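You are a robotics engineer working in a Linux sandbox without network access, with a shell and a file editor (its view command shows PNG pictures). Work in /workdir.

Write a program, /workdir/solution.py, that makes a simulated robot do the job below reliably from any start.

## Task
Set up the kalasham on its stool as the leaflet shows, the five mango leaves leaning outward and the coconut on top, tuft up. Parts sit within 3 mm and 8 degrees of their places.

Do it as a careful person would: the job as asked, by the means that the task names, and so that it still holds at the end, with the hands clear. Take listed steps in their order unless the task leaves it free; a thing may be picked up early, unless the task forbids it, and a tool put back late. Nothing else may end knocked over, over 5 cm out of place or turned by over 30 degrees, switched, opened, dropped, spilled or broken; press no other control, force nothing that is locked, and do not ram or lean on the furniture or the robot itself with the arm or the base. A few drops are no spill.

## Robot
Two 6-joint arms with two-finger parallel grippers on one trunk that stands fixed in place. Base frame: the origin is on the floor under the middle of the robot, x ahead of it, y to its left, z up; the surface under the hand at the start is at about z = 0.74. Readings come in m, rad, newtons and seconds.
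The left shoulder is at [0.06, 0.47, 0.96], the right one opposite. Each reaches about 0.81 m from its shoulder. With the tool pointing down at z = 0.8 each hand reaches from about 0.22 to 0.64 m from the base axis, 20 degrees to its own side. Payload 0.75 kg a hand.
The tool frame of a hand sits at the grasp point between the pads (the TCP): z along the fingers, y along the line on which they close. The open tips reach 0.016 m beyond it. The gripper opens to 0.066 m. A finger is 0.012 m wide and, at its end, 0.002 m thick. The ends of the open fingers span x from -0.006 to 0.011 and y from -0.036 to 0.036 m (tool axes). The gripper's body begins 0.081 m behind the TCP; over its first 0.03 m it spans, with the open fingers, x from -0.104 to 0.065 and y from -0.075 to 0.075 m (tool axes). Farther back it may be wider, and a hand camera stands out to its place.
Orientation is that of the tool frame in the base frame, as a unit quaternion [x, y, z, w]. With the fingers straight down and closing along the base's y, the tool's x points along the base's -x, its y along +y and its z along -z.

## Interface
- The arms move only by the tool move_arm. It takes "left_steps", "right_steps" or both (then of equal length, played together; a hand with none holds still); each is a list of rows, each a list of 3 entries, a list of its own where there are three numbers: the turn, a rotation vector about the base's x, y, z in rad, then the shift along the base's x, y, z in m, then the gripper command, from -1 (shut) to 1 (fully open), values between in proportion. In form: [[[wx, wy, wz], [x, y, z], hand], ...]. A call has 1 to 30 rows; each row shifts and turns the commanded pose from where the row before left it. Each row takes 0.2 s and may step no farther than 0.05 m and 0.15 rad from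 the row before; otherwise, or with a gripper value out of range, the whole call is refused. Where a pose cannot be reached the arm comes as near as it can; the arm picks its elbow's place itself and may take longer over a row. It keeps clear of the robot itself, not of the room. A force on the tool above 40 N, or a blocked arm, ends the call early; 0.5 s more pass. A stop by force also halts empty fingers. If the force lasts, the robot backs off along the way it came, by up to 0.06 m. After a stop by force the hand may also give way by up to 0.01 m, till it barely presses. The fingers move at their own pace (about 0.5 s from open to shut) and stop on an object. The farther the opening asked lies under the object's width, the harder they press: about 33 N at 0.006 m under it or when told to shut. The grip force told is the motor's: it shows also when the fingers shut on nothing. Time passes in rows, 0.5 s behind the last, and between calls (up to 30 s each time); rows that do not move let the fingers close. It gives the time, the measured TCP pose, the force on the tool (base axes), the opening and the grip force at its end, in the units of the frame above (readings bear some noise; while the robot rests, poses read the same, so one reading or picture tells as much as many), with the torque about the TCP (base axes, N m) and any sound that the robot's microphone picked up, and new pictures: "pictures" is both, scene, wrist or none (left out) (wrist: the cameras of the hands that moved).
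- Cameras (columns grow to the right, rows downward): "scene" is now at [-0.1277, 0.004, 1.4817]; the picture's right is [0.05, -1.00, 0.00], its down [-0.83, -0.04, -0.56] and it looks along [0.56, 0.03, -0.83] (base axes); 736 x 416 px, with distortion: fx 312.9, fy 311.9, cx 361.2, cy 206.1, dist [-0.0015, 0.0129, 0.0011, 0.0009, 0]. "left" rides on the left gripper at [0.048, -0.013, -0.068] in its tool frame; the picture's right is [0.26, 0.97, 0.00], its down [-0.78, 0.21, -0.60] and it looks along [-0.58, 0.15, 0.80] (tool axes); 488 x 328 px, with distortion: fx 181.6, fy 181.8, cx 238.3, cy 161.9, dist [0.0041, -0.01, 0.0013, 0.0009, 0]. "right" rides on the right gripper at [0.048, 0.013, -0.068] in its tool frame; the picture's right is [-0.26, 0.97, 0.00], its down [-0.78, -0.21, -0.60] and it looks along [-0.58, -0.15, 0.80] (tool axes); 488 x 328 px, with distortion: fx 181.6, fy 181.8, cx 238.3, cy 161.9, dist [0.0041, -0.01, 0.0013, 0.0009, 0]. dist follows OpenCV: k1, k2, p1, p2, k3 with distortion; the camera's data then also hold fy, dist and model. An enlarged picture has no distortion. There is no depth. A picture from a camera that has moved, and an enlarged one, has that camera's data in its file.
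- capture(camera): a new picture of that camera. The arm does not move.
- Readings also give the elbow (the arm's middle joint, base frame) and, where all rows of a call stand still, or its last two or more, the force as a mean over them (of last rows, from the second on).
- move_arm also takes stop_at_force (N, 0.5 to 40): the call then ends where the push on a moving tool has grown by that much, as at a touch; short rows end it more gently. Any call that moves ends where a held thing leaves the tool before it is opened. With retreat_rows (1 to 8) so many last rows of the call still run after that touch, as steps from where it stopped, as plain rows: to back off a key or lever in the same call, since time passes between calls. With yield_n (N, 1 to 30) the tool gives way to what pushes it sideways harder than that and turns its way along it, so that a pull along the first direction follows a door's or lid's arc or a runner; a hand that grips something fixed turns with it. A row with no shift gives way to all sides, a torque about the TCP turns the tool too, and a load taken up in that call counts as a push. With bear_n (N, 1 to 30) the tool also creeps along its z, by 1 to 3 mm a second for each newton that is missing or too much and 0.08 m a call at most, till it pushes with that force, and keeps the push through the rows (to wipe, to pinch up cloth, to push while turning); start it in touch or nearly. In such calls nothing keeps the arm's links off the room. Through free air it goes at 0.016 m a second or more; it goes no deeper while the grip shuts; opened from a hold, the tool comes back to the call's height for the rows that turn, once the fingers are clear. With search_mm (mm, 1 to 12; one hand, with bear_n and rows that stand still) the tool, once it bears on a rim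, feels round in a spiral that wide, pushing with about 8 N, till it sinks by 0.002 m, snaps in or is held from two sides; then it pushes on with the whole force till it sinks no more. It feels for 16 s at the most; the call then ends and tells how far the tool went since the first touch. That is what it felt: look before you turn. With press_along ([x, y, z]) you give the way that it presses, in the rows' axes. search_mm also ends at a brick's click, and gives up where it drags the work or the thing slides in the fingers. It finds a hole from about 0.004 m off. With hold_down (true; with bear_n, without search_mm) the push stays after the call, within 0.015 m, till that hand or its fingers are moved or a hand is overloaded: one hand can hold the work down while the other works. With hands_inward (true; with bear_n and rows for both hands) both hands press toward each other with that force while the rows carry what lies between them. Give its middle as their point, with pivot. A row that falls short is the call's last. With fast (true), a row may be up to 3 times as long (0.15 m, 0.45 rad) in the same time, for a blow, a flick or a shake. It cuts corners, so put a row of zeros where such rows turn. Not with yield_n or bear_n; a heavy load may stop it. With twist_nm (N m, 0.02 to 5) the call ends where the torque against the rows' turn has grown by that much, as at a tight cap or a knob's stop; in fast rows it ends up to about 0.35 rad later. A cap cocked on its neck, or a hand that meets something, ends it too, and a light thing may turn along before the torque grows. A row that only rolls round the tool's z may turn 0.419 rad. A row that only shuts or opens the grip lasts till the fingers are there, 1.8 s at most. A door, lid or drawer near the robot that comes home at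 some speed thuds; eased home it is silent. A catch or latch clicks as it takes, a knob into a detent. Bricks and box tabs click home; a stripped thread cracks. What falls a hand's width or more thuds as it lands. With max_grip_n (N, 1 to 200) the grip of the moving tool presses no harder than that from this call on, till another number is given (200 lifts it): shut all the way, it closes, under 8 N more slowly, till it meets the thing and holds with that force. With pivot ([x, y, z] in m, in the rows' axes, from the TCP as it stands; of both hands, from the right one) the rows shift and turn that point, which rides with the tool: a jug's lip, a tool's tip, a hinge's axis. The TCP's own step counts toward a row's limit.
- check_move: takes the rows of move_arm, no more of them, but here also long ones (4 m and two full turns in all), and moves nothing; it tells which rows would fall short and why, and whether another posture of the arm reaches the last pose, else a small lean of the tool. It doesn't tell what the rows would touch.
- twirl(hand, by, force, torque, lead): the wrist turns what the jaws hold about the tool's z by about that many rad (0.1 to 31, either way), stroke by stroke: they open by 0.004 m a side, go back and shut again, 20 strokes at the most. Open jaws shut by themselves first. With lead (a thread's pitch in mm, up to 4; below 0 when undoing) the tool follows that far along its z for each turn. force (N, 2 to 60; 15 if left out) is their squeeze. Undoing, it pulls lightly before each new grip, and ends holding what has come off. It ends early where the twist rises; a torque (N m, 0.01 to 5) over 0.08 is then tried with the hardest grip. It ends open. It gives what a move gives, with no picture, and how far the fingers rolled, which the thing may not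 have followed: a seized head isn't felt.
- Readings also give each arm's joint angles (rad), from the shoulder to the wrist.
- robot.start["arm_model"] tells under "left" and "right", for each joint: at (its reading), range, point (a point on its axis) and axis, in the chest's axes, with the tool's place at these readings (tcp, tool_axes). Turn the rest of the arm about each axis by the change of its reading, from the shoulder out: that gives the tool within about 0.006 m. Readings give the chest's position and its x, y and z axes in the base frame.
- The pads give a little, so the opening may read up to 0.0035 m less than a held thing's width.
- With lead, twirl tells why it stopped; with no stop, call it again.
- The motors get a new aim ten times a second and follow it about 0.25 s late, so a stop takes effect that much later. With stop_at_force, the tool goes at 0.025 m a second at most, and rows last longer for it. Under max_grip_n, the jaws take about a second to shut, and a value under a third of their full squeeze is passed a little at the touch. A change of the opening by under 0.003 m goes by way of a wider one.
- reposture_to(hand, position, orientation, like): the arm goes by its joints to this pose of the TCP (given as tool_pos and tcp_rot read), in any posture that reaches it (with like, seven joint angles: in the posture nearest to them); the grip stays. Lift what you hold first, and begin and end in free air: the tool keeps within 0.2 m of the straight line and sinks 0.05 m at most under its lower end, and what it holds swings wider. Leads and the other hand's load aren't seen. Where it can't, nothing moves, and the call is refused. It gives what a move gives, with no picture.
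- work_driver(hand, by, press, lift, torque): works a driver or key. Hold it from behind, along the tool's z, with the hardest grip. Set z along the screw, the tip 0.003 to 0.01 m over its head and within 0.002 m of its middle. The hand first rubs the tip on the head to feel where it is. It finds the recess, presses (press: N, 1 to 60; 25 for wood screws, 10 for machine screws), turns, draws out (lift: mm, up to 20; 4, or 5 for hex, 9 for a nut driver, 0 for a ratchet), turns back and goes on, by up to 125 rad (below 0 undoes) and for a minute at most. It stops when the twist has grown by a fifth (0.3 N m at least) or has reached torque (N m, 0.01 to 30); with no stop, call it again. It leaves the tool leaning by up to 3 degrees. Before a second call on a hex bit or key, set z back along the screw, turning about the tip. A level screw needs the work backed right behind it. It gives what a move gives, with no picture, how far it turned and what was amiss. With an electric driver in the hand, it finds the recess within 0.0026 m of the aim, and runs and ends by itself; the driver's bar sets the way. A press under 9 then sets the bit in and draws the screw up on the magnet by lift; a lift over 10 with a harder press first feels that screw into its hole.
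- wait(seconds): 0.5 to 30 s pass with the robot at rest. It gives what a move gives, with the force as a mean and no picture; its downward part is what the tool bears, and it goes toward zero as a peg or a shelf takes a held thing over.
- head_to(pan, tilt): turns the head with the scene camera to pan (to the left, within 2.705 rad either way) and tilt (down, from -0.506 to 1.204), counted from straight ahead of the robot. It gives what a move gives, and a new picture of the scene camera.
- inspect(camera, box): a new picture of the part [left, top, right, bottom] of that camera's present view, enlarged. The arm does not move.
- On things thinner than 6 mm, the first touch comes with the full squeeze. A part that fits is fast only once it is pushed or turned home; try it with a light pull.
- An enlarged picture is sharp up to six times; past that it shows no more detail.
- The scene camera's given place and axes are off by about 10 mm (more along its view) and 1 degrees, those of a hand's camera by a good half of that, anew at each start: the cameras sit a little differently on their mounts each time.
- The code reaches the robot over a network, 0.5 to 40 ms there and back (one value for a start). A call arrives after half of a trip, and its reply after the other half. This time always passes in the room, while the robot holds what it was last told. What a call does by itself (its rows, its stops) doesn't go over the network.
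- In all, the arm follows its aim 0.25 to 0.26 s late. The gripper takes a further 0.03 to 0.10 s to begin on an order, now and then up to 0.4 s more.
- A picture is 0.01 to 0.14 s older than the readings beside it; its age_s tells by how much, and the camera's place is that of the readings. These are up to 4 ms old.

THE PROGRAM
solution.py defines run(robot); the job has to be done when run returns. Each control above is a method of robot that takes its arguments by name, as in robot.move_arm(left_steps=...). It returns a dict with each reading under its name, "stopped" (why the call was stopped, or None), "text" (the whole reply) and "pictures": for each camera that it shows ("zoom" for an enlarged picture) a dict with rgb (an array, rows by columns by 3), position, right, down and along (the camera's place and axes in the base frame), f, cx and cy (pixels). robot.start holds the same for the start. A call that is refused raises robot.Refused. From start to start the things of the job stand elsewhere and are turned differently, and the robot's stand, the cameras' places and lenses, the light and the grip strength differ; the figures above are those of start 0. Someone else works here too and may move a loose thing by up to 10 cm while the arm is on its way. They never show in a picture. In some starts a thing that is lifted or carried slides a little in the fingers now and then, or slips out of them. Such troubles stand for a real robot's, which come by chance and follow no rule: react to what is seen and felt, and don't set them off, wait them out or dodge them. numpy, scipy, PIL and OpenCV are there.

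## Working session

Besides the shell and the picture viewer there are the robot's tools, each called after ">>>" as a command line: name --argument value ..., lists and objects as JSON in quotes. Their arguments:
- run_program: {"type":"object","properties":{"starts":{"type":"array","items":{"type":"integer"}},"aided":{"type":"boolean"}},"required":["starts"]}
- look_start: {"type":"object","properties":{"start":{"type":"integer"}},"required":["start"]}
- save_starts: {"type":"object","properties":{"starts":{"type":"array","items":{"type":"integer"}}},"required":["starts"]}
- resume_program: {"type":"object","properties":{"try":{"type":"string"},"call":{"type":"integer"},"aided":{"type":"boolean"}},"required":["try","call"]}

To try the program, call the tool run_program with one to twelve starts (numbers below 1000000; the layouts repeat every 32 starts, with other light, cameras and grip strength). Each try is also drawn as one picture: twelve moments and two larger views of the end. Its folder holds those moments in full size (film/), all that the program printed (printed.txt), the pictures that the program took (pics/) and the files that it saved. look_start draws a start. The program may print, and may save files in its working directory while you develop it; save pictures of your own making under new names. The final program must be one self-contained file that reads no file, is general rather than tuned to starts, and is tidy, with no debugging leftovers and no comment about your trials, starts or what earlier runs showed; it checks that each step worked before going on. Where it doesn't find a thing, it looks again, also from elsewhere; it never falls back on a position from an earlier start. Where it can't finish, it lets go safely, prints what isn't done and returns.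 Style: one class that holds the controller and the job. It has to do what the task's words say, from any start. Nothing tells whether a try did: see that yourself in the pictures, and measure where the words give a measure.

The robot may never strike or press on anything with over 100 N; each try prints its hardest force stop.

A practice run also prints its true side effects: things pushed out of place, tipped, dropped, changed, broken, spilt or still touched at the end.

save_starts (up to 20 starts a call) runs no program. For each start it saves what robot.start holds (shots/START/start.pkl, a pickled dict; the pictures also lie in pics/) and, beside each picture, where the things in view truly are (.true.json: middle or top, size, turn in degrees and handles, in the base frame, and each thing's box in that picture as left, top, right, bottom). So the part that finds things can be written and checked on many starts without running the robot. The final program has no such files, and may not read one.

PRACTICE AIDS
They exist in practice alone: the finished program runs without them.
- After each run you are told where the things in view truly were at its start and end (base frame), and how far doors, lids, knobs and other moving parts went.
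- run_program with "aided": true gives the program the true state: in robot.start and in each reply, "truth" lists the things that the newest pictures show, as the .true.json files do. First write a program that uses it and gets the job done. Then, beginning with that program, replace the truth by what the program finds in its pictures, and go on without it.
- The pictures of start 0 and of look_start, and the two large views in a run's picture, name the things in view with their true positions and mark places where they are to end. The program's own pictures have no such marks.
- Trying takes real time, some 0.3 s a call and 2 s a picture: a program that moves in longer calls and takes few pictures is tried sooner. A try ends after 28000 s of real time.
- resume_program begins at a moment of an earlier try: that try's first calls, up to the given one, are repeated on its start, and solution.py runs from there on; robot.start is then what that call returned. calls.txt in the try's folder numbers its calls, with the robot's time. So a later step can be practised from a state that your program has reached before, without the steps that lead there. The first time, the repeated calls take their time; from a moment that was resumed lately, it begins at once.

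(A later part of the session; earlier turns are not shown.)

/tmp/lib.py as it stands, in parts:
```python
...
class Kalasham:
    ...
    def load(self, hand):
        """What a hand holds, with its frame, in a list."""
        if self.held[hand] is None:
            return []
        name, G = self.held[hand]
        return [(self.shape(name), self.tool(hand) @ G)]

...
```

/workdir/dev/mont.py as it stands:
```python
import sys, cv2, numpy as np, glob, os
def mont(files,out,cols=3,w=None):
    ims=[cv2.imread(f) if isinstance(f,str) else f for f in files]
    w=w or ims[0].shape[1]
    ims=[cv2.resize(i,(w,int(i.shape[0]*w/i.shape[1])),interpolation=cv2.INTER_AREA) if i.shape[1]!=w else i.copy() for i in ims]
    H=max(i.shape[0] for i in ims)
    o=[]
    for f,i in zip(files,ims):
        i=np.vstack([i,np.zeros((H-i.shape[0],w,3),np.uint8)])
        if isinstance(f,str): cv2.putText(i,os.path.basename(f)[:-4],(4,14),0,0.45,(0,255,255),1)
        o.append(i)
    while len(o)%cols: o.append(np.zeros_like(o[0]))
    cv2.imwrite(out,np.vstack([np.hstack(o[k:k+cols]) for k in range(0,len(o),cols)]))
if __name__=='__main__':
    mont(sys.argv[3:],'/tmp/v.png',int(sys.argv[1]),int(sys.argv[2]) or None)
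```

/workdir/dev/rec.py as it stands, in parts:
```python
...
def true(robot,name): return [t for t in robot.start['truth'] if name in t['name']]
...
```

```bash
cd /workdir; cat src/f_find.py src/g_grasps.py
```

```text
# ---------------------------------------------------------------- finding things

# Hue (degrees: middle and half range) and least saturation, where the table counts as white.
COLOURS = dict(felt=(-11, 11, 0.35), leaf=(128, 72, 0.17), pot=(15, 11, 0.28), collar=(40, 13, 0.42),
               ring=(29, 24, 0.42), marigold=(38, 19, 0.6), coconut=(36, 15, 0.3))
# How things may lie: tilt about their y, then roll about the level line ahead (degrees), and turns to try.
RESTS = dict(ring=[(0, 0, 1), (90, 0, 8)], pot=[(0, 0, 1), (53, 0, 12), (100, 0, 12)], marigold=[(0, 0, 1)],
             collar=[(0, 0, 1), (22, 0, 6), (180, 0, 1)], coconut=[(0, 0, 1), (108, 0, 24)],
             leaf=[(54.6, roll, 30) for roll in (0, 24, -24, 46, -46, 75, -75, 180)] + [(0, 0, 12)])
LEAST_WORTH = dict(pot=0.3, coconut=0.3, collar=0.3, marigold=0.3, ring=0.3, leaf=0.1)


def table_white(view, board):
    """The colour of the bare table in a view, or None if little of it shows."""
    height, width = view['rgb'].shape[:2]
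    uv = np.column_stack(combinations(np.arange(0, width, 6), np.arange(0, height, 6)))
    x, y, _ = into(board, on_plane(view, uv, TABLE)).T
    rgb = view['rgb'][uv[:, 1], uv[:, 0]].astype(float)
    bare = (np.maximum(np.abs(x) - 0.17, np.abs(y) - 0.4) > 0) & (np.abs(x) < 0.23) & (np.abs(y) < 0.5)
    bare &= (rgb.min(1) > 0.5 * rgb.max(1)) & (rgb.min(1) > 45) & (rgb.max(1) < 250)
    return np.median(rgb[bare] / rgb[bare, 1:2], 0) if bare.sum() > 40 else None


def likeness(view, kind):
    """How well each pixel's colour suits a kind of thing, from 0 to 1."""
    if kind in view:
        return view[kind]
    if 'hsv' not in view:
        rgb = cv2.GaussianBlur(view['rgb'], (0, 0), 0.8) / np.float32(view['white'])
        view['hsv'] = cv2.split(cv2.cvtColor(rgb, cv2.COLOR_RGB2HSV))
    (hue, saturation, value), (middle, half, least) = view['hsv'], COLOURS[kind]
    view[kind] = (np.clip((half - np.abs(wrap(hue - middle, 360))) / (0.4 * half) + 0.5, 0, 1)
                  * np.clip((saturation - least) / 0.12 + 0.5, 0, 1) * np.clip(value / 14 - 0.6, 0, 1)).astype(np.float32)
    return view[kind]


def silhouette(uv, shape, pitch):
    """A mask of the given shape that covers skin points, which lie so many pixels apart."""
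    reach = max(int(round(0.75 * pitch)), 1)
    mask = np.zeros(np.add(shape, 4 * reach), np.uint8)
    at = np.rint(uv).astype(int) + 2 * reach
    at = at[((at >= 0) & (at < mask.shape[::-1])).all(1)]
    mask[at[:, 1], at[:, 0]] = 1
    mask = cv2.morphologyEx(mask, cv2.MORPH_CLOSE, np.ones((2 * reach + 1,) * 2, np.uint8))
    return mask[2 * reach:-2 * reach, 2 * reach:-2 * reach]


def cover(view, things):
    """The pixels that the things take up."""
    mask = np.zeros(view['rgb'].shape[:2], np.uint8)
    for shape, T in things:
        P = carry(T, shape['skin'])
        depth = into(view['T'], P)[:, 2]
        P = P[depth > 0.02]
        if len(P) and (shape['edges'] is None or shape['reach'] > 0.1):
            cv2.fillConvexPoly(mask, cv2.convexHull(np.clip(project(view, P), -9999, 9999).astype(np.int32)), 1)
        elif len(P):
            mask |= silhouette(project(view, P), mask.shape, min(5 * MM * view['f'] / depth[depth > 0.02].min(), 30))
    return mask


def guess_board(view):
    """The board's frame, in the middle of its top, from its red felt; or None."""
    x, y = np.meshgrid(np.arange(0.1, 0.9, 2 * MM), np.arange(-0.65, 0.65, 2 * MM))
    felt = sample(likeness(view, 'felt'), project(view, np.stack([x, y, FELT + 0 * x], -1))) > 0.5
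    felt = cv2.morphologyEx(felt.astype(np.uint8), cv2.MORPH_OPEN, np.ones((5, 5), np.uint8)).astype(np.float32)
    best = (0.0, None)
    for yaw in np.arange(-30, 30.1, 1.5) * DEG:
        u, v = np.meshgrid(*[np.arange(-half, half + 1) * 2 * MM for half in (175, 215)])
        local = np.stack([u, v, 0 * u], -1) @ spin(2, yaw)
        inside = (np.abs(local[..., :2]) < [0.16, 0.39]).all(-1)
        score = cv2.filter2D(felt, -1, (inside / inside.sum()).astype(np.float32), borderType=cv2.BORDER_CONSTANT)
        i = np.unravel_index(score.argmax(), score.shape)
        if score[i] > best[0]:
            best = (score[i], frame(spin(2, yaw), (x[i], y[i], FELT)))
    return best[1] if best[0] > 0.4 else None


def guess_leaflet(view, board):
    """The frame of the leaflet's page, in the middle of its lower edge, from the lines between its steps."""
    light = tones(view)[..., 2]
    lines = np.clip(cv2.morphologyEx(light, cv2.MORPH_BLACKHAT, np.ones((5, 5), np.uint8)), 0, 0.12)
    lines = lines * (np.abs(tones(view)[..., 0]) < 0.25) * (light > np.percentile(light, 45))
    lines -= cv2.GaussianBlur(lines, (0, 0), 14)
    grid = np.vstack([np.linspace((0, y, 10), (0, y, 188), 16) for y in (-202, -67.5, 67.5, 202)]
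                     + [np.linspace((0, -202, z), (0, 202, z), 32) for z in (10, 100, 188)]) * MM
    best = np.array([0.22, 0, 0])
    for blur, spans in ((4, (0.08, 0.2, 18 * DEG)), (1.5, (0.008, 0.012, 2 * DEG))):
        x, y, yaw = combinations(*[b + np.linspace(-1, 1, n) * s for b, s, n in zip(best, spans, (33, 41, 25))])
        T = board @ frame(spin(2, yaw) @ spin(1, 27 * DEG), np.column_stack([x, y, 0 * x + TABLE - FELT]))
        score = sample(cv2.GaussianBlur(lines, (0, 0), blur), project(view, carry(T[::2], grid))).mean(1)
        i = 2 * score.argmax()
        best = np.array([x[i], y[i], yaw[i]])
    return T[i]


def rest_turns(kind):
    turns = []
    for tilt, roll, count in RESTS[kind]:
        turns += list(spin(2, np.arange(count) * 2 * np.pi / count) @ spin(0, roll * DEG) @ spin(1, tilt * DEG))
    return turns


def patches(view, kind, shape, known, board):
    """Unexplained patches of a kind's colour on the table, largest first; the colour map; what isn't hidden."""
    size = view['rgb'].shape[:2]
    stays = [thing for thing in known if thing[0] is shape or kind != 'leaf' or 'page' in thing[0]]
    taken = cv2.dilate(cover(view, stays), np.ones((3, 3), np.uint8))
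    if kind != 'leaf':
        rim = np.vstack([line[0] for line in rectangle(0.16, 0.39, -4 * MM, (400, 400))])
        rim = carry(board, rim)[into(view['T'], carry(board, rim))[:, 2] > 0.05]
        for uv, depth in zip(project(view, rim), into(view['T'], rim)[:, 2]):
            cv2.circle(taken, np.clip(uv, -999, 9999).astype(int).tolist(), int(3.5 * MM * view['f'] / depth) + 1, 1, -1)
    uv = np.stack(np.meshgrid(np.arange(0, size[1], 4), np.arange(0, size[0], 4)), -1)
    x, y, _ = into(board, on_plane(view, uv, TABLE).reshape(-1, 3)).T
    inside = ((x > -0.228) & (x < 0.6) & (np.abs(y) < 0.66)).reshape(uv.shape[:2]).astype(np.uint8)
    like = likeness(view, kind) * (1 - taken) * cv2.resize(inside, size[::-1], interpolation=cv2.INTER_NEAREST)
    shown = np.maximum(1 - (taken | cover(view, list(known) + view['blind'])), like).astype(np.float32)
    marks = cv2.morphologyEx((like > 0.4).astype(np.uint8), cv2.MORPH_OPEN, np.ones((2, 2), np.uint8))
    count, labels, boxes, middles = cv2.connectedComponentsWithStats(cv2.dilate(marks, np.ones((11, 11), np.uint8)))
    areas, found = np.bincount(labels[marks > 0], minlength=count), []
    for box, middle, area in zip(boxes[1:], middles[1:], areas[1:]):
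        spot = on_plane(view, middle, FELT + 0.3 * shape['reach'])
        scale = view['f'] / into(view['T'], spot)[2]
        if (np.abs(into(board, spot)[:2]) < [0.45, 0.61]).all() and area > ((7 if kind == 'leaf' else 20) * MM * scale) ** 2:
            found.append(dict(box=box, middle=middle, spot=spot, scale=scale, area=area / scale ** 2))
    return sorted(found, key=lambda patch: -patch['area']), like, shown


def guesses(view, kind, shape, patch, like, shown):
    """Frames at which a solid on the table would best fill a patch of its colour, with their scores."""
    box, scale, found = patch['box'], patch['scale'], []
    k = min(1 / (1.5 * MM * scale), 1.0)
    half = int((shape['reach'] * 1.15 + 10 * MM) * scale * k)
    size = (int(box[2] * k) + 2 * half + 1, int(box[3] * k) + 2 * half + 1)
    place = np.column_stack([k * np.eye(2), half - k * box[:2]])
    like, shown = (cv2.warpAffine(image, place, size) for image in (like, shown))
    for R in rest_turns(kind):
        P = (shape.get('blade', shape['skin']) - shape['middle']) @ R.T
        mask = silhouette((project(view, P + patch['spot']) - patch['middle']) * k + half, (2 * half + 1,) * 2,
                          4 * MM * scale * k)
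        band = cv2.dilate(mask, np.ones((9, 9), np.uint8)) - mask
        hit, spill, area = (cv2.matchTemplate(image, template.astype(np.float32), cv2.TM_CCORR)
                            for image, template in ((like, mask), (like, band), (shown, mask)))
        score = hit / (0.75 * area + 0.25 * mask.sum() + spill + 30)
        row, column = np.unravel_index(score.argmax(), score.shape)
        height = FELT - ((shape['skin'] - shape['middle']) @ R[2]).min()
        T = frame(R, on_plane(view, box[:2] + np.array([column, row]) / k, height) - R @ shape['middle'])
        stem = 0.75 + 0.25 * shade(view, 'ring', carry(T, shape['stalk'])) if 'stalk' in shape else 1
        found.append((score[row, column] * stem, T))
    return found


def shade(view, kind, P):
    """How well the colour at the points suits a kind of thing, on average."""
    return sample(likeness(view, kind), project(view, P)[None]).mean() if len(P) > 5 else 0.0


def fill(view, kind, shape, T):
    """The share of a solid's visible skin that has its colour."""
    P = carry(T, shape['blade'][::3] if 'blade' in shape else shape['sparse'])
    P = P[in_picture(view, project(view, P))]
    for other, at in before(view, shape, T, view['blind']):
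        P = P[~hidden(other, at, P, view['T'][:3, 3], -MM, 2 * MM)]
    return shade(view, kind, P)


def best_turn(shape, T, turns, views):
    """The best fit among turns of a solid about its axis."""
    spread = doubt(0.7 * MM, DEG) + np.outer(*[np.r_[0, 0, 0, T[:3, 2]]] * 2) * 3 * DEG
    return max((fit([(shape, T @ frame(spin(2, a * DEG)), spread)], views, False)[0][0] for a in turns),
               key=lambda result: result['match'])


def likeliest(view, kind, shape, candidates, ground, tries=4):
    """The best fit, set down on the ground, from guesses with scores; or None."""
    picked, results = [], []
    for score, T in sorted(candidates, key=lambda item: -item[0]):
        if score < 0.25 or len(picked) == tries or (picked and score < 0.7 * picked[0][0]):
            break
        apart = [gap(T @ frame(p=shape['middle']), other @ frame(p=shape['middle'])) for _, other in picked]
        if all(far > 15 * MM or turn > 20 * DEG for far, turn in apart):
            picked.append((score, T))
    for score, T in picked:
        ray = unit(carry(T, shape['middle']) - view['T'][:3, 3])
        for spread, search in ((doubt(2.5 * MM, 7 * DEG), True), (doubt(1.5 * MM, 3 * DEG), False)):
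            (result,), _ = fit([(shape, lowered(shape, T, ray, ground), spread)], [view], search)
            T = result['T']
        if kind == 'collar':
            result = best_turn(shape, T, np.arange(0, 72, 9), [view])
        T = lowered(shape, result['T'], ray, ground)
        worth = result['match'] * fill(view, kind, shape, T) * np.sqrt(score) * min(result['count'] / 40, 1)
        results.append(dict(result, T=T, worth=worth))
        if worth > 0.65 and kind != 'leaf':
            break
    return max(results, key=lambda result: result['worth'], default=None)


def find(view, kind, shape, count, known, ground, board, near=None):
    """Fits of up to so many things of a kind in a view; near: only within a hand's width of that place."""
    found, tried = [], []
    while len(found) < count:
        things = list(known) + [(shape, result['T']) for result in found]
        spots, like, shown = patches(view, kind, shape, things, board)
        spots = [patch for patch in spots if all(length(patch['spot'] - spot) > 10 * MM for spot in tried)]
        if near is not None:
            spots = sorted([patch for patch in spots if length(patch['spot'] - near) < 0.14],
                           key=lambda patch: length(patch['spot'] - near) - np.sqrt(patch['area']))
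        spots = spots[:1 if kind == 'leaf' else 8]
        if not spots:
            break
        tried += [patch['spot'] for patch in spots]
        candidates = [guess for patch in spots for guess in guesses(view, kind, shape, patch, like, shown)]
        result = likeliest(dict(view, blind=view['blind'] + things), kind, shape, candidates, ground)
        if result is not None and result['worth'] > LEAST_WORTH[kind]:
            found.append(result)
    return found


# ---------------------------------------------------------------- grasps and seats

# The order of the job; for each part what it sits on, how high, and how far above that it is lined up (mm).
SEATS = dict(ring=('stool', 5.0, 12), pot=('ring', 7.0, 12), marigold=('pot', 73.4, 38), collar=('pot', 83.0, 21),
             leaf=('collar', 19.0, 18), coconut=('collar', 14.0, 16))
SOCKETS = frame(spin(2, np.arange(5) * 72 * DEG)) @ frame(p=(44.5 * MM, 0, 0))
FINGERTIP = np.array([3, 0, 16]) * MM
STANDOFF = 40 * MM


def kind_of(name):
    return name.rstrip('0123456789')


def back(T, distance):
    """Tool frames drawn back along their fingers."""
    return T @ frame(p=-distance * UP)


def symmetries(kind):
    """The turns that leave a part looking the same."""
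    count = dict(leaf=1, collar=5).get(kind, 24)
    turns = spin(2, np.arange(count) * 2 * np.pi / count)
    return frame(np.vstack([turns, turns @ spin(0, np.pi)]) if kind in ('ring', 'marigold') else turns)


def pinches(kind, shape):
    """Ways to pinch a part: point, closing line, approach, turns about the closing line, depths, width, cost."""
    leans = (0, 15, -15, 30, -30, 42, -42)
    if kind == 'ring':
        return [((32.5, 0, 5), EX, -UP, leans, (7, 4), 5, 0), ((32.5, 0, 0), UP, -EX, leans[:5], (5,), 22, 1)]
    if kind == 'pot':
        return [((0, 0, 84), EY, EX, (-15, 0, 10, 18, 25, 32), (9, 6), 55, 0)]
    if kind == 'marigold':
        return [((43.8, 0, 0), spin(1, a * DEG)[:, 0], -spin(1, a * DEG)[:, 2], leans, (6, 4), 16, abs(a - 20) / 60)
                for a in (0, 10, 20, 45, 90)]
    if kind == 'collar':
        between = heading(36 * DEG)
        return [((44.5, 0, 28), EX, -UP, leans, (6, 3.5), 9, 0), ((44.5, 0, 28), EY, -UP, leans + (55,), (6, 3.5), 14.4, 0.3),
                ((21.4, 0, 6), EX, UP, leans[:5], (6, 3.5), 3, 1), (45 * between + 17.5 * UP, UP, -between, leans[:3], (6,), 3, 1)]
    if kind == 'coconut':
        return [((0, 0, 119), EY, -UP, range(0, 121, 15), (10, 6), 28, 0)]
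    found = [((0, 0, 19), EX, EY, (0, 30, -30, 180, 150, 210), (6, 3.5), 3, 1.2),
             ((0, 0, 19), EY, EX, range(-15, 76, 15), (6, 3.5), 8, 1.2)]
    for i in (16, 36, 56, 76, 96, 116):
        point, along = shape['spine'][i] / MM, shape['along'][i]
        found.append((point, np.cross(EY, along), EY, range(0, 360, 15), (7, 2, -4), 2, i / 150))
        if 50 < i < 80:
            found.append((point, EY, np.cross(EY, along), range(-45, 46, 15), (7, 4), 2 * shape['half'][i] / MM, 1.0))
    return found


def make_grasps(kind, shape):
    """Arrays of grasps: "at" (the tool in the part's frame), "holds" (the same once the fingers have shut),
    "opening", "width" and "cost". A leaf is light enough to roll into fingers that meet it askew."""
    rows = []
    for point, closing, approach, turns, depths, width, cost in pinches(kind, shape):
        point = np.array(point) * MM
        for turn, depth, roll in zip(*combinations(turns, depths, (1, -1))):
            R = axes(rot(closing * turn * DEG) @ approach, roll * closing)
            holds = frame(R, point + depth * MM * R[:, 2] - R @ FINGERTIP)
            for skew in (0, 13, -13, 26, -26) if kind == 'leaf' and width < 20 else (0,):
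                spine = np.cross(closing, EY) if width < 8 else UP
                at = turned(holds, spine * skew * DEG, point) if skew else holds
                opening = min(width + (11 if kind == 'collar' else 18) + abs(skew) / 2.6, WIDEST / MM)
                rows.append((at, holds, round(opening) * MM, width * MM, cost + (depths[0] - depth) / 12 + (skew / 26) ** 2))
    grasps = dict(zip(('at', 'holds', 'opening', 'width', 'cost'), map(np.array, zip(*rows))))
    fits = np.ones(len(rows), bool)
    for i, (at, holds, opening, width, _) in enumerate(rows):
        P, margin = gripper_probes(round(opening, 3))
        way_in = np.array([back(at, d * MM) for d in (0, 8, 18, 30)])
        fits[i] = ((shape['distance'](carry(way_in, P)) - 0.5 * margin).min() > 1.2 * MM
                   and shape['distance'](carry(holds, gripper_probes(round(width + 0.005, 3))[0])).min() > -0.8 * MM)
    return {key: column[fits] for key, column in grasps.items()}


def subset(grasps, which):
    return {key: column[which] for key, column in grasps.items()}


def all_round(kind, grasps):
    """The grasps with all their like ones."""
    turns = symmetries(kind)
    turn, number = combinations(range(len(turns)), range(len(grasps['at'])))
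    grasps = subset(grasps, number)
    return dict(grasps, at=turns[turn] @ grasps['at'], holds=turns[turn] @ grasps['holds'], number=number)
```

```bash
cd /workdir; cat src/m_core.py src/n_route.py src/o_calib.py dev/rec.py dev/s3.py
```

```text
# ---------------------------------------------------------------- the controller and the job

class Kalasham:
    """Builds the kalasham: it looks, plans, moves, and checks each step in its pictures."""

    def __init__(self, robot):
        self.robot, self.reply = robot, robot.start
        self.random = np.random.default_rng(1)
        self.lens = {name: robot.start['pictures'][name] for name in ('scene',) + HANDS}
        self.mount = {hand: inverse(self.read_frame(hand)) @ camera_frame(self.lens[hand]) for hand in HANDS}
        self.nominal = {hand: make_arm(hand, self.mount[hand]) for hand in HANDS}
        self.arm = dict(self.nominal)
        self.head = camera_frame(self.lens['scene'])
        self.aim = {hand: self.read_frame(hand) for hand in HANDS}
        self.opening = {hand: WIDEST for hand in HANDS}
        self.held = {hand: None for hand in HANDS}
        self.shapes = make_shapes()
        self.at = dict(trunk=np.eye(4))
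        self.white = {}

    # ------------------------------------------------------------ readings and motion

    def read_frame(self, hand):
        return frame(Rotation.from_quat(self.reply[hand + '_tcp_rot']).as_matrix(), self.reply[hand + '_tool_pos'])

    def posture(self, hand, read=None):
        """The motor angles, from the tool's frame as it is read, which is finer than the joint readings."""
        joints = np.delete(self.reply[hand + '_joint angles'], 2) * np.where([1, 0, 0, 1, 0, 1], -SIDE[hand], 1)
        if abs(joints[4]) < 0.1:
            return joints
        read = self.read_frame(hand) if read is None else read
        return joints + wrap(postures(self.nominal[hand], read, np.sign(joints[4])) - joints)

    def tool(self, hand):
        """Where the tool really is."""
        return linkage(self.arm[hand], self.posture(hand))[0]

    def width(self, hand):
        return self.reply[hand + '_grip_width']

    def play(self, hand, way, still=0, **options):
        """Sends postures as rows, one each. Gives False if the arm was stopped."""
        frames = list(linkage(self.nominal[hand], np.reshape(way, (-1, 6)))[0])
        frames += (frames[-1:] or [self.aim[hand]]) * still
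        grip = float(np.clip(2 * self.opening[hand] / WIDEST - 1, -1, 1))
        while frames:
            rows = []
            for T in frames[:30]:
                last, self.aim[hand] = self.aim[hand], T
                rows.append([rotvec(T[:3, :3] @ last[:3, :3].T).tolist(), (T - last)[:3, 3].tolist(), grip])
            frames = frames[30:]
            self.reply = self.robot.move_arm(**{hand + '_steps': rows}, **options)
            if self.reply['stopped'] or 'out of reach' in self.reply['text']:
                self.aim[hand] = self.read_frame(hand)
                return False
        return True

    def aimed(self, hand):
        """The posture that the arm was last told."""
        return self.posture(hand, self.aim[hand])

    def paced(self, hand, corners, pace=1.0):
        """Postures a row apart along a way from the last aim through the corners, eased at both ends."""
        corners = np.vstack([self.aimed(hand), corners])
        fine = np.vstack([np.linspace(a, b, 24, endpoint=False) for a, b in zip(corners, corners[1:])] + [corners[-1]])
        T = linkage(self.nominal[hand], fine)[0]
        turn = length(rotvec(T[1:, :3, :3] @ np.swapaxes(T[:-1, :3, :3], 1, 2)))
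        cost = np.max([length(np.diff(T[:, :3, 3], axis=0)) / 0.042, turn / 0.13,
                       np.abs(np.diff(fine, axis=0)).max(1) / 0.16], 0) / pace
        done = np.r_[0, np.cumsum(cost + 1e-9)]
        count = int(np.ceil(done[-1] + 0.7))
        shares = np.minimum(0.5 + 0.5 * np.minimum(np.arange(count), np.arange(count)[::-1]), 1)
        shares = shares if shares.sum() >= done[-1] else np.r_[shares[:1], 1, shares[1:]]
        at = np.cumsum(shares) / shares.sum() * done[-1]
        return np.column_stack([np.interp(at, done, column) for column in fine.T])

    def move(self, hand, corners, pace=1.0, still=0):
        return self.play(hand, self.paced(hand, corners, pace), still)

    # ------------------------------------------------------------ looking

    def eye(self, camera):
        """A view without a picture: what the camera would show now."""
        blind = [part for hand in HANDS for part in self.limbs(hand)[:1 if hand == camera else None]]
        view = dict(lens_view(self.lens[camera], self.head), camera=camera, blind=blind)
        if camera != 'scene':
            view.update(q=self.posture(camera), T=self.tool(camera) @ self.arm[camera]['mount'])
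        return view

    def look(self, camera, points=None, box=None):
        """An enlarged picture that holds the points, as a view from where the camera really is."""
        eye = self.eye(camera)
        size = np.array(eye['rgb'].shape[1::-1])
        if points is not None:
            uv = np.clip(project(eye, points), 0, size)
            half = np.clip(((uv.max(0) - uv.min(0)) / 2 / size).max(), 1 / 12, 0.5) * size
            middle = np.clip((uv.max(0) + uv.min(0)) / 2, half, size - half)
            box = np.r_[middle - half, middle + half]
        box = [int(round(x)) for x in ((0, 0, *size) if box is None else box)]
        picture = self.robot.inspect(camera=camera, box=box)['pictures']['zoom']
        return dict(eye, **lens_view(picture, eye['T']))

    def overview(self):
        """The whole work area through the head's camera, put together from enlarged pictures."""
        size = np.array(self.lens['scene']['rgb'].shape[1::-1])
        uv = np.clip(project(self.eye('scene'), WORK_AREA), 0, size)
        tile = size // 4
        counts = np.ceil((uv.max(0) - uv.min(0)) / (tile - 4)).astype(int)
        low = np.minimum(uv.min(0), size - tile)
        high = np.maximum(uv.max(0) - tile, low)
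        corners = np.column_stack(combinations(*[np.linspace(*span) for span in zip(low, high, counts)])).astype(int)
        return mosaic([self.look('scene', box=np.r_[corner, corner + tile]) for corner in corners])

    # ------------------------------------------------------------ keeping clear

    def shape(self, name):
        return self.shapes[name.rstrip('0123456789')]

    def solids(self, *but):
        """The things that stand or lie somewhere, with their frames."""
        return [(self.shape(name), T) for name, T in self.at.items() if name not in but]

    def limbs(self, hand, q=None, opening=None):
        """An arm's parts with their frames, the fingers first."""
        T, elbow = linkage(self.arm[hand], self.posture(hand) if q is None else q)
        wrist = carry(T, -WRIST_TO_TCP * UP)
        return [(make_fingers(self.width(hand) if opening is None else opening), T), (make_housing(), T),
                (make_limb(elbow, wrist), np.eye(4)), (make_limb(self.arm[hand]['shoulder'], elbow), np.eye(4))]

    def load(self, hand):
        """What a hand holds, with its frame, in a list."""
        if self.held[hand] is None:
            return []
        name, G = self.held[hand]
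        return [(self.shape(name), self.tool(hand) @ G)]

    def obstacles(self, hand, *but):
        return self.solids(*but) + self.limbs(OTHER[hand]) + self.load(OTHER[hand])

    def clearance(self, hand, q, things, opening=None, carried=None):
        """For each posture, the room that the arm has beyond what it should have."""
        T, elbow = linkage(self.arm[hand], q)
        P, margin = gripper_probes(round(self.width(hand) if opening is None else opening, 3))
        if carried is not None:
            skin = carry(carried[1], self.shape(carried[0])['sparse'])
            P, margin = np.vstack([P, skin]), np.r_[margin, np.full(len(skin), 4 * MM)]
        forearm = np.linspace(elbow, carry(T, -WRIST_TO_TCP * UP), 7, axis=-2)
        return np.minimum((room(carry(T, P), things) - margin).min(-1), room(forearm, things, 0.08).min(-1) - 0.05)

    def way_clear(self, hand, a, b, things, least):
        """Whether the straight way between postures is clear; only near its ends may it be as tight as least."""
        far = travel(a, b)
        q = np.linspace(a, b, int(far / 0.012) + 2)
        for part in (slice(2, None, 5), slice(None)):
            from_end = np.minimum(travel(q[part], least[0]), travel(q[part], least[1]))
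            needed = np.minimum(least[2] + 0.15 * from_end, 10 * MM)
            if (self.clearance(hand, q[part], things, carried=self.held[hand]) < needed).any():
                return False
        return True

    def route(self, hand, goal):
        """Corners of a clear way to a posture, or None."""
        start, things = self.posture(hand), self.obstacles(hand)
        tightest = self.clearance(hand, np.array([start, goal]), things, carried=self.held[hand]).min()
        least = (start, goal, min(tightest - 2 * MM, 0))
        if self.way_clear(hand, start, goal, things, least):
            return [goal]
        reached = ([[start]], [[goal]])
        for attempt in range(160):
            mine, theirs = reached[attempt % 2], reached[1 - attempt % 2]
            way = mine[self.random.integers(len(mine))] if attempt > 40 else mine[0]
            step = self.random.normal([0, -0.3, 0, 0, 0, 0], [0.12, 0.15, 0.25, 0.2, 0.25, 0.2])
            step += self.random.uniform(0, 0.3) * (rest_posture(hand) - way[-1])
            via = np.clip(way[-1] + step * self.random.uniform(0.4, 1 + attempt / 60), LOWEST, HIGHEST)
            if not self.way_clear(hand, way[-1], via, things, least):
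                continue
            mine.append(way + [via])
            for rest in sorted(theirs, key=lambda other: travel(other[-1], via))[:3]:
                if self.way_clear(hand, via, rest[-1], things, least):
                    corners = way + [via] + rest[::-1]
                    return (corners[::-1] if attempt % 2 else corners)[1:]
        return None

    def go(self, hand, goal, still=0):
        corners = self.route(hand, goal)
        return corners is not None and self.move(hand, corners, still=still)

    def viewpoints(self, hand, target, near, far, lowest, count=1500):
        """Postures within reach from which a hand's camera sees a point ahead of its fingers."""
        rise, distance = self.random.uniform(lowest, 85 * DEG, count), self.random.uniform(near, far, (count, 1))
        out = heading(self.random.uniform(0, 2 * np.pi, count)) * np.cos(rise)[:, None] + np.sin(rise)[:, None] * UP
        R = axes(-out, self.random.standard_normal((count, 3))) @ spin(0, -self.random.uniform(12, 24, count) * DEG)
        q = postures(self.arm[hand], frame(R, target + out * distance) @ inverse(self.arm[hand]['mount']))
        return q[slack(q) > 0.08]

    # ------------------------------------------------------------ calibration

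    def telling_postures(self, hand, count):
        """Postures whose views of the stool tell most about an arm's errors."""
        stool = self.at['stool']
        q = self.viewpoints(hand, stool[:3, 3], 0.19, 0.3, 35 * DEG, 3000)
        q = q[(np.abs(q[:, 3]) < 2.2) & (np.abs(q[:, 5]) < 2.6)][:250]
        q = q[self.clearance(hand, q, self.obstacles(hand) + [(make_block((400, 600, 75)), frame(p=(0.55, 0, 0.8)))]) > 0.012]

        def sights(errors):
            arm = make_arm(hand, self.mount[hand], errors * ERROR_SPREAD)
            P = into(linkage(arm, q)[0] @ arm['mount'], stool_dots(stool)[::4])
            return (P[..., :2] / P[..., 2:]).reshape(len(q), -1)

        size = len(ERROR_SPREAD)
        J = np.stack([sights(0.01 * step) - sights(0 * step) for step in np.eye(size)], -1) / (0.01 * 0.002)
        gains, known, chosen = np.swapaxes(J, 1, 2) @ J, np.eye(size), []
        for _ in range(count):
            worth = np.linalg.slogdet(known + gains)[1]
            worth[chosen] = -np.inf
            chosen.append(worth.argmax())
            known = known + gains[chosen[-1]]
        return list(q[chosen])

    def calibrate(self):
        """Learns from the stool's dots how the arms and cameras differ from what their readings say."""
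        head = camera_frame(self.lens['scene'])
        sightings = []

        def sight(camera, leeway):
            stool = self.at['stool']
            view = self.look(camera, carry(stool, box_skin(0, np.array([55 * MM + leeway] * 2 + [MM]), 1)))
            found = match_dots(view, stool, 2 * leeway)
            if found is not None:
                sightings.append((view, *found))
                self.arm, self.head, self.at['stool'], misfit = calibrated(sightings, self.mount, head, stool)
            return found is not None

        if not sight('scene', 10 * MM):
            return False
        for hand in HANDS:
            seen = 0
            for _ in range(3):
                todo = self.telling_postures(hand, 8 - seen)
                while todo:
                    q = todo.pop(int(np.argmin(travel(np.array(todo), self.posture(hand)))))
                    seen += self.go(hand, q, still=3) and sight(hand, (30 if seen < 3 else 12) * MM)
                if seen >= 7:
                    break
            self.go(hand, rest_posture(hand))
            if seen < 5:
                return False
        return True



# ======== development harness
import pickle, time, sys, os, traceback
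np.set_printoptions(precision=3, suppress=True, linewidth=170)
class Recorder:
    def __init__(s,robot):
        s.robot=robot; s.start=robot.start; s.Refused=robot.Refused; s.n=0; s.file=open('log.pkl','wb'); s.truth=robot.start.get('truth'); s.put('start',{},robot.start)
    def put(s,name,kw,r):
        r=dict(r); r['pictures']={c:{k:v for k,v in p.items() if k!='rgb'} for c,p in r.get('pictures',{}).items()}
        pickle.dump((name,kw,r),s.file); s.file.flush()
    def __getattr__(s,name):
        def call(**kw):
            r=getattr(s.robot,name)(**kw); s.n+=1; s.put(name,kw,r)
            if r.get('truth'): s.truth=r['truth']
            if r.get('stopped') or 'out of reach' in r.get('text',''): print('!! call',s.n,r.get('stopped'),[l for l in r['text'].split('\n') if 'reach' in l])
            return r
        return call
def true(robot,name): return [t for t in robot.start['truth'] if name in t['name']]
def slim(view): return {k:v for k,v in view.items() if k not in('tones','blind','hsv')}
def run(robot):
    k=Kalasham(Recorder(robot)); t0=time.process_time()
    for h in HANDS: k.move(h,[rest_posture(h)])
    v=k.overview(); v['white']=np.array([1.07,1,0.82])
    k.at['stool']=guess_stool(v); B=guess_board(v); k.at.update(board=B,table=B,wall=B,rack=B); k.at['leaflet']=guess_leaflet(v,B)
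    print('cal',k.calibrate(),time.process_time()-t0,k.reply['clock'])
    N=dict(ring='pot ring',pot='kalasham pot',marigold='marigold',collar='collar',coconut='coconut')
    for n,name in N.items():
        t=true(robot,name)[0]; k.shapes['x'+n]=make_block(np.array(t['size'])*500); k.at['x'+n]=frame(p=t['centre'])
    for i,t in enumerate(true(robot,'leaf')[1:]): k.shapes['xl']=make_block((55,55,30)); k.at['xl%d'%i]=frame(p=t['centre'])
    out=[]
    for n,h,r in (('xpot','left',.062),('xcoconut','left',.075),('xmarigold','left',.06),('xring','left',.042),('stool','right',.055),('xcollar','right',.06),('xl0','right',.065)):
        c=k.at[n][:3,3]
        for lo,hi in ((60,85),(35,50),(10,28),(10,28)):
            Q=k.viewpoints(h,c,0.15,0.21,lo*DEG,6000); E=(linkage(k.arm[h],Q)[0]@k.arm[h]['mount'])[:,:3,3]; Q=Q[unit(E-c)[:,2]<np.sin(hi*DEG)][:300]
            Q=Q[k.clearance(h,Q,k.obstacles(h))>0.008] if len(Q) else Q
            if not len(Q): print('no view',n,lo); continue
            d=travel(Q,k.posture(h)); q=Q[np.argsort(d)[min(len(Q)-1,len(Q)//2 if lo==10 else 3)]]
            if k.go(h,q,still=3): out.append((n,slim(k.look(h,c+r*np.vstack([np.eye(3),-np.eye(3)])*1.15)),k.tool(h)))
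        if n=='xring': k.go(h,rest_posture(h))
    pickle.dump((out,k.at['stool'],robot.start['truth']),open('geo.pkl','wb'))
```

```bash
cd /workdir; cat dev/tools.py dev/fake.py dev/f3.py
```

```text
import pickle, time, glob, sys, os
_src=''.join(open(f).read() for f in sorted(glob.glob('/workdir/src/[a-y]_*.py'))); open('/tmp/lib.py','w').write(_src); exec(compile(_src,'/tmp/lib.py','exec'))
np.set_printoptions(precision=3, suppress=True, linewidth=170)
from mont import mont
def overlay(view,items,s=2,crop=None,pad=15):
    im=cv2.resize(np.ascontiguousarray(view['rgb'][...,::-1]),None,fx=s,fy=s,interpolation=cv2.INTER_CUBIC); al=[]
    for k,(shape,T) in enumerate(items):
        P,uv,n,kind=outline(view,shape,T,[it for j,it in enumerate(items) if j!=k]); al.append(uv)
        for p,nn,kk in zip(uv,n,kind):
            q=(p+0.5)*s-0.5
            cv2.circle(im,tuple(int(x*16) for x in q),16,[(255,255,0),(255,0,255),(255,255,255)][min(kk,2)],-1,cv2.LINE_AA,4)
            if kk==1 and crop=='n': cv2.line(im,tuple(int(x) for x in q),tuple(int(x) for x in q+nn*6),(255,0,255))
    if crop and sum(len(a) for a in al):
        a=np.vstack(al); c=(a.min(0)+a.max(0))/2; h=(a.max(0)-a.min(0)).max()/2+pad
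        im=cv2.getRectSubPix(im,(int(2*h*s),int(2*h*s)),tuple(map(float,c*s)))
    return im
def geo_views():
    V,X,tr=pickle.load(open('/workdir/dev/geo.pkl','rb'))
    return {k:dict(rgb=v['rgb'],T=frame(v['R'],v['C']),f=v['f'],c=v['c'],blind=[],doubt=doubt(0.5*MM,0.15*DEG)) for k,v in V.items()},tr
def shapefit(make,params,sig,T,views,rounds=5,spread=None):
    "params: dict name->value/tuple; sig: same keys -> sd"
    keys=list(params); sizes=[np.size(params[k]) for k in keys]
    x0=np.concatenate([np.ravel(params[k]) for k in keys]).astype(float); sg=np.concatenate([np.broadcast_to(np.ravel(sig[k]),n) for k,n in zip(keys,sizes)]).astype(float)
    def un(x): return {k:(tuple(v) if np.ndim(params[k]) else v[0]) for k,v in zip(keys,np.split(x,np.cumsum(sizes)[:-1]))}
    x=x0.copy(); spread=doubt(2*MM,2*DEG) if spread is None else spread
    (r,),views=fit([(make(**un(x)),T,spread)],views); T=r['T']; ux=np.zeros(len(x)); up=np.zeros(6+6*len(views))
    for it in range(rounds):
        width=max(1.0,4-it*0.6); sh=make(**un(x)); alt=[make(**un(x+np.eye(len(x))[j]*0.02)) for j in range(len(x))]
        A=[];b=[];W=[]; c=carry(T,sh['middle'])
        for k,v in enumerate(views):
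            eye=into(T,v['T'][:3,3]); Pall=sh['edges'](eye)[0]
            P,uv,n,kind=outline(v,sh,T); idx=cKDTree(Pall).query(into(T,P))[1]
            off,st=nearest_edges(edge_strength(v,uv,n,kind,int(width*2.5)+2),width)
            M=normal_motion(v,P,n,c); J=np.zeros((len(P),len(x)+6+6*len(views)))
            for j,a in enumerate(alt):
                Pa=a['edges'](eye)[0]
                if len(Pa)!=len(Pall): Pa=Pa[cKDTree(Pa).query(Pall)[1]]
                J[:,j]=(M[:,:3]*((Pa-Pall)[idx]@T[:3,:3].T)).sum(1)/0.02*sg[j]
            J[:,len(x):len(x)+6]=M@spread; J[:,len(x)+6+6*k:len(x)+12+6*k]=-M@v['doubt']
            A.append(J);b.append(off);W.append(st)
        A=np.vstack(A);b=np.concatenate(b);W=np.concatenate(W); step=np.zeros(A.shape[1]); u=np.r_[ux,up]
        for _ in range(5):
            w=W/(1+((b-A@step)/(0.6*width))**2)**2; N=(A.T*w)@A+np.eye(len(u)); step=np.linalg.solve(N,(A.T*w)@b-u)
        ux+=step[:len(x)]; up+=step[len(x):]; x=x0+ux*sg; m=spread@step[len(x):len(x)+6]; T=shifted(turned(T,m[3:],c),m[:3])
        for k,v in enumerate(views):
            m=v['doubt']@step[len(x)+6+6*k:len(x)+12+6*k]; v['T']=shifted(turned(v['T'],m[3:],c),m[:3])
    sd=np.sqrt(np.diag(np.linalg.inv(N)))[:len(x)]*sg
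    for k,a,s in zip(keys,np.split(x,np.cumsum(sizes)[:-1]),np.split(sd,np.cumsum(sizes)[:-1])): print(k,np.round(a,2),'+-',np.round(s,2))
    print('inliers',np.mean((np.abs(b)<1)&(W>0)),'pose',T[:3,3],np.degrees(rotvec(T[:3,:3])))
    return make(**un(x)),T,views

def load_log(folder):
    "[(name,kw,reply)]; pictures hold their file name"
    out=[]; f=open(folder+'/log.pkl','rb'); names=sorted(glob.glob(folder+'/pics/*_zoom.png'),key=lambda x:int(os.path.basename(x).split('_')[0]))
    while True:
        try: out.append(pickle.load(f))
        except Exception: break
    Z=[r['pictures']['zoom'] for n,kw,r in out if n=='inspect']
    for p,name in zip(Z[::-1],names[::-1]): p['file']=name
    for c,p in out[0][2]['pictures'].items(): p['file']=f'{folder}/pics/000_{c}.png'
    return out
def with_rgb(r):
    r=dict(r); r['pictures']={c:dict(p,rgb=cv2.imread(p['file'])[...,::-1].copy()) for c,p in r['pictures'].items()}; return r
def survey_of(folder):
    L=load_log(folder); Z=[]
    for n,(name,kw,r) in enumerate(L):
        if name=='inspect' and kw['camera']=='scene':
            p=with_rgb(r)['pictures']['zoom']; Z.append(dict(lens_view(p,camera_frame(p)),camera='scene',blind=[]))
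        elif Z: break
    tiles=[z for z in Z if abs(z['f']/Z[0]['f']-1)<0.02]
    return mosaic(tiles),Z[len(tiles)],L[0][2].get('truth')
def tr(truth,name): return [t for t in truth if name in t['name']]
class Replay:
    "A robot that only holds the start of a log."
    def __init__(s,L): s.start=with_rgb(L[0][2])
def views_of(folder,k=None):
    "all zoom views of a log, with the arm readings beside them: [(call, view, reply)]"
    L=load_log(folder); k=k or Kalasham(Replay(L)); out=[]; last=L[0][2]
    for n,(name,kw,r) in enumerate(L):
        if name=='inspect':
            p=with_rgb(r)['pictures']['zoom']; cam=kw['camera']; k.reply=last
            v=dict(lens_view(p,k.head),camera=cam,blind=[])
            if cam!='scene':
                v['q']=k.posture(cam); v['T']=linkage(k.arm[cam],v['q'])[0]@k.arm[cam]['mount']; v['q0']=k.posture(cam)
            out.append((n,v,last))
        elif 'left_tool_pos' in r: last=r
    return k,L,out
def recal(folder):
    "replays the calibration of a run; gives k, log, views (with calibrated frames)"
    k,L,V=views_of(folder); st=tr(L[0][2]['truth'],'stool')[0]; S=frame(spin(2,st['yaw']*DEG),np.r_[st['centre'][:2],STOOL_TOP]); sg=[]; head=k.head
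    def fix(v): v['T']=k.head if v['camera']=='scene' else linkage(k.arm[v['camera']],v['q'])[0]@k.arm[v['camera']]['mount']
    i0=[i for i,(n,v,r) in enumerate(V) if v['camera']!='scene'][0]
    for n,v,r in V[i0-1:i0+16]:
        fix(v); m=match_dots(v,S,0.06)
        if m is not None: sg.append((v,*m)); k.arm,k.head,S,mis=calibrated(sg,k.mount,head,S)
    for n,v,r in V: fix(v)
    k.at['stool']=S; print('misfit',mis.round(1)); return k,L,V
"A kinematic stand-in for the robot, to catch slips of the pen before a run: pictures are blank."
from tools import *
class Refused(Exception): pass
class Fake:
    Refused=Refused
    def __init__(s,folder):
        s.start=with_rgb(load_log(folder)[0][2]); s.r=dict(s.start); s.k=Kalasham(s); s.q={h:s.k.posture(h) for h in HANDS}; s.T={h:s.k.read_frame(h) for h in HANDS}
    def move_arm(s,**kw):
        s.r=dict(s.r)
        for h in HANDS:
            for w,d,g in kw.get(h+'_steps',[]):
                assert length(w)<=0.15 and length(d)<=0.05,(w,d)
                s.T[h]=frame(rot(w)@s.T[h][:3,:3],s.T[h][:3,3]+d); s.q[h]=s.q[h]+wrap(postures(s.k.nominal[h],s.T[h])-s.q[h]); s.r[h+'_grip_width']=(g+1)*0.033; s.r['clock']+=0.2
            s.r[h+'_tool_pos']=s.T[h][:3,3]; s.r[h+'_tcp_rot']=Rotation.from_matrix(s.T[h][:3,:3]).as_quat()
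            s.r[h+'_joint angles']=np.insert(s.q[h]*np.where([1,0,0,1,0,1],-SIDE[h],1),2,0)
        return s.r
from tools import *
out=pickle.load(open('dev/surv.pkl','rb')); S=make_shapes()
NAME=dict(ring='pot ring',pot='kalasham pot',marigold='marigold',collar='collar',coconut='coconut',leaf='leaf')
def one(n):
    v,t=out[n]; v['blind']=[]; b=tr(t,'board')[0]; B=frame(spin(2,b['yaw']*DEG+np.pi/2),np.r_[b['centre'][:2],FELT]); v['white']=table_white(v,B)
    (r,),_=fit([(S['board'],B,doubt([3*MM,3*MM,0],[0,0,1*DEG]))],[v]); B=r['T']
    L=guess_leaflet(v,B); st=tr(t,'stool')[0]; ground=[(S['table'],B),(S['board'],B),(S['rack'],B),(S['stand'],B@frame(p=(0.08,0.31,0.009)))]
    known=ground[2:]+[(S['stool'],frame(spin(2,st['yaw']*DEG),np.r_[st['centre'][:2],STOOL_TOP])),(S['leaflet'],L)]; txt='%d '%n; t0=time.process_time()
    for kind in ['coconut','pot','collar','marigold','ring','leaf']:
        R=find(v,kind,S[kind],5 if kind=='leaf' else 1,known,ground,B)
        if len(R)<(5 if kind=='leaf' else 1): txt+='MISSING '+kind+' '
        for r in R:
            T=r['T']; known.append((S[kind],T)); c=carry(T,S[kind]['middle'])
            x=min(tr(t,NAME[kind]),key=lambda x:length(c-x['centre'])); e=(c-x['centre'])*1000; tl=angle(T[:3,2],UP)/DEG; dt=(min(tl,180-tl)-min(x['tilt'],180-x['tilt']) if kind in('ring','marigold') else tl-x['tilt'])
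            txt+='%s %.2f'%(kind[:3],r['worth'])+(' <%.0fmm %d%+.0f>'%(length(e),x['tilt'],dt) if length(e)>5 or abs(dt)>6 else '')+'| '
    print(txt+'%.0fs'%(time.process_time()-t0),flush=True)
    im=overlay(v,known,1); uv=project(v,carry(B,np.array([(x,y,z) for x in(-.22,.22) for y in(-.55,.55) for z in(0,.06)]))); lo=np.maximum(uv.min(0),0).astype(int); hi=uv.max(0).astype(int)
    cv2.imwrite('/tmp/f%d.png'%n,im[lo[1]:hi[1],lo[0]:hi[0]])
if __name__=='__main__':
    cv2.setNumThreads(1)
    from multiprocessing import Pool
    Pool(2).map(one,[int(a) for a in sys.argv[1:]] or sorted(out),1)
```

View /workdir/start0/pics/000_scene.png

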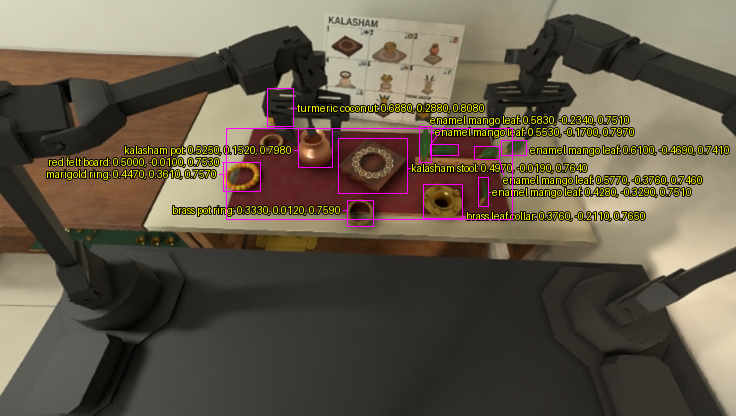

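```bash
cd /workdir; python3 - <<'E'
import json,glob
d=json.load(open(glob.glob('shots/1/pics/*scene.true.json')[0]))
print(json.dumps(d)[:3000])
E
nproc; free -g; ls runs; ls runs/011*
```

```text
{"time_s": 0.0, "things": [{"name": "kalasham stool", "centre": [0.537, -0.031, 0.764], "size": [0.144, 0.144, 0.03], "yaw": 76.0, "tilt": 0, "foot_top_z": [0.749, 0.779], "box": [294, 124, 346, 164]}, {"name": "brass pot ring", "centre": [0.421, 0.168, 0.76], "size": [0.07, 0.07, 0.022], "yaw": -80.0, "tilt": 0, "foot_top_z": [0.749, 0.771], "box": [245, 173, 271, 196]}, {"name": "kalasham pot", "centre": [0.595, 0.169, 0.798], "size": [0.1, 0.1, 0.099], "yaw": 38.0, "tilt": 0, "foot_top_z": [0.749, 0.848], "box": [238, 119, 270, 150]}, {"name": "marigold ring", "centre": [0.387, 0.363, 0.757], "size": [0.11, 0.11, 0.022], "yaw": 117.0, "tilt": 0, "foot_top_z": [0.746, 0.768], "box": [166, 190, 206, 223]}, {"name": "brass leaf collar", "centre": [0.35, -0.231, 0.765], "size": [0.105, 0.105, 0.033], "yaw": 27.0, "tilt": 0, "foot_top_z": [0.749, 0.782], "box": [380, 165, 417, 196]}, {"name": "enamel mango leaf", "centre": [0.367, -0.018, 0.747], "size": [0.066, 0.034, 0.092], "yaw": 102.0, "tilt": 64, "foot_top_z": [0.693, 0.801], "box": [314, 177, 336, 206]}, {"name": "enamel mango leaf", "centre": [0.569, -0.198, 0.751], "size": [0.066, 0.034, 0.092], "yaw": -34.0, "tilt": 66, "foot_top_z": [0.701, 0.802], "box": [355, 126, 386, 138]}, {"name": "enamel mango leaf", "centre": [0.425, -0.328, 0.751], "size": [0.066, 0.034, 0.092], "yaw": -116.0, "tilt": 66, "foot_top_z": [0.701, 0.802], "box": [407, 153, 436, 167]}, {"name": "enamel mango leaf", "centre": [0.574, -0.361, 0.748], "size": [0.066, 0.034, 0.092], "yaw": -108.0, "tilt": 57, "foot_top_z": [0.694, 0.801], "box": [401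, 118, 434, 129]}, {"name": "enamel mango leaf", "centre": [0.627, -0.358, 0.746], "size": [0.066, 0.034, 0.092], "yaw": -31.0, "tilt": 61, "foot_top_z": [0.692, 0.8], "box": [409, 109, 416, 126]}, {"name": "turmeric coconut", "centre": [0.57, 0.509, 0.774], "size": [0.083, 0.083, 0.136], "yaw": 8.0, "tilt": 109, "foot_top_z": [0.704, 0.845], "box": [115, 142, 161, 172]}, {"name": "red felt board", "centre": [0.5, -0.01, 0.753], "size": [0.78, 0.32, 0.026], "yaw": -90.0, "tilt": 0, "foot_top_z": [0.74, 0.766], "box": [180, 107, 453, 225]}]}
2
               total        used        free      shared  buff/cache   available
Mem:               3           0           3           0           0           3
Swap:              0           0           0
001_start0
004_start0
005_start0
006_start0
006_start22
006_start25
007_start3
008_start0
008_start22
009_start32
009_start33
009_start34
009_start35
009_start36
009_start37
009_start38
009_start39
009_start40
009_start41
009_start42
009_start43
010_start32
010_start33
011_start34
011_start39
runs/011_start34:
calls.txt
film
film.png
geo.pkl
log.pkl
pics
printed.txt
solution.py

runs/011_start39:
calls.txt
film
film.png
geo.pkl
log.pkl
pics
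printed.txt
solution.py
```

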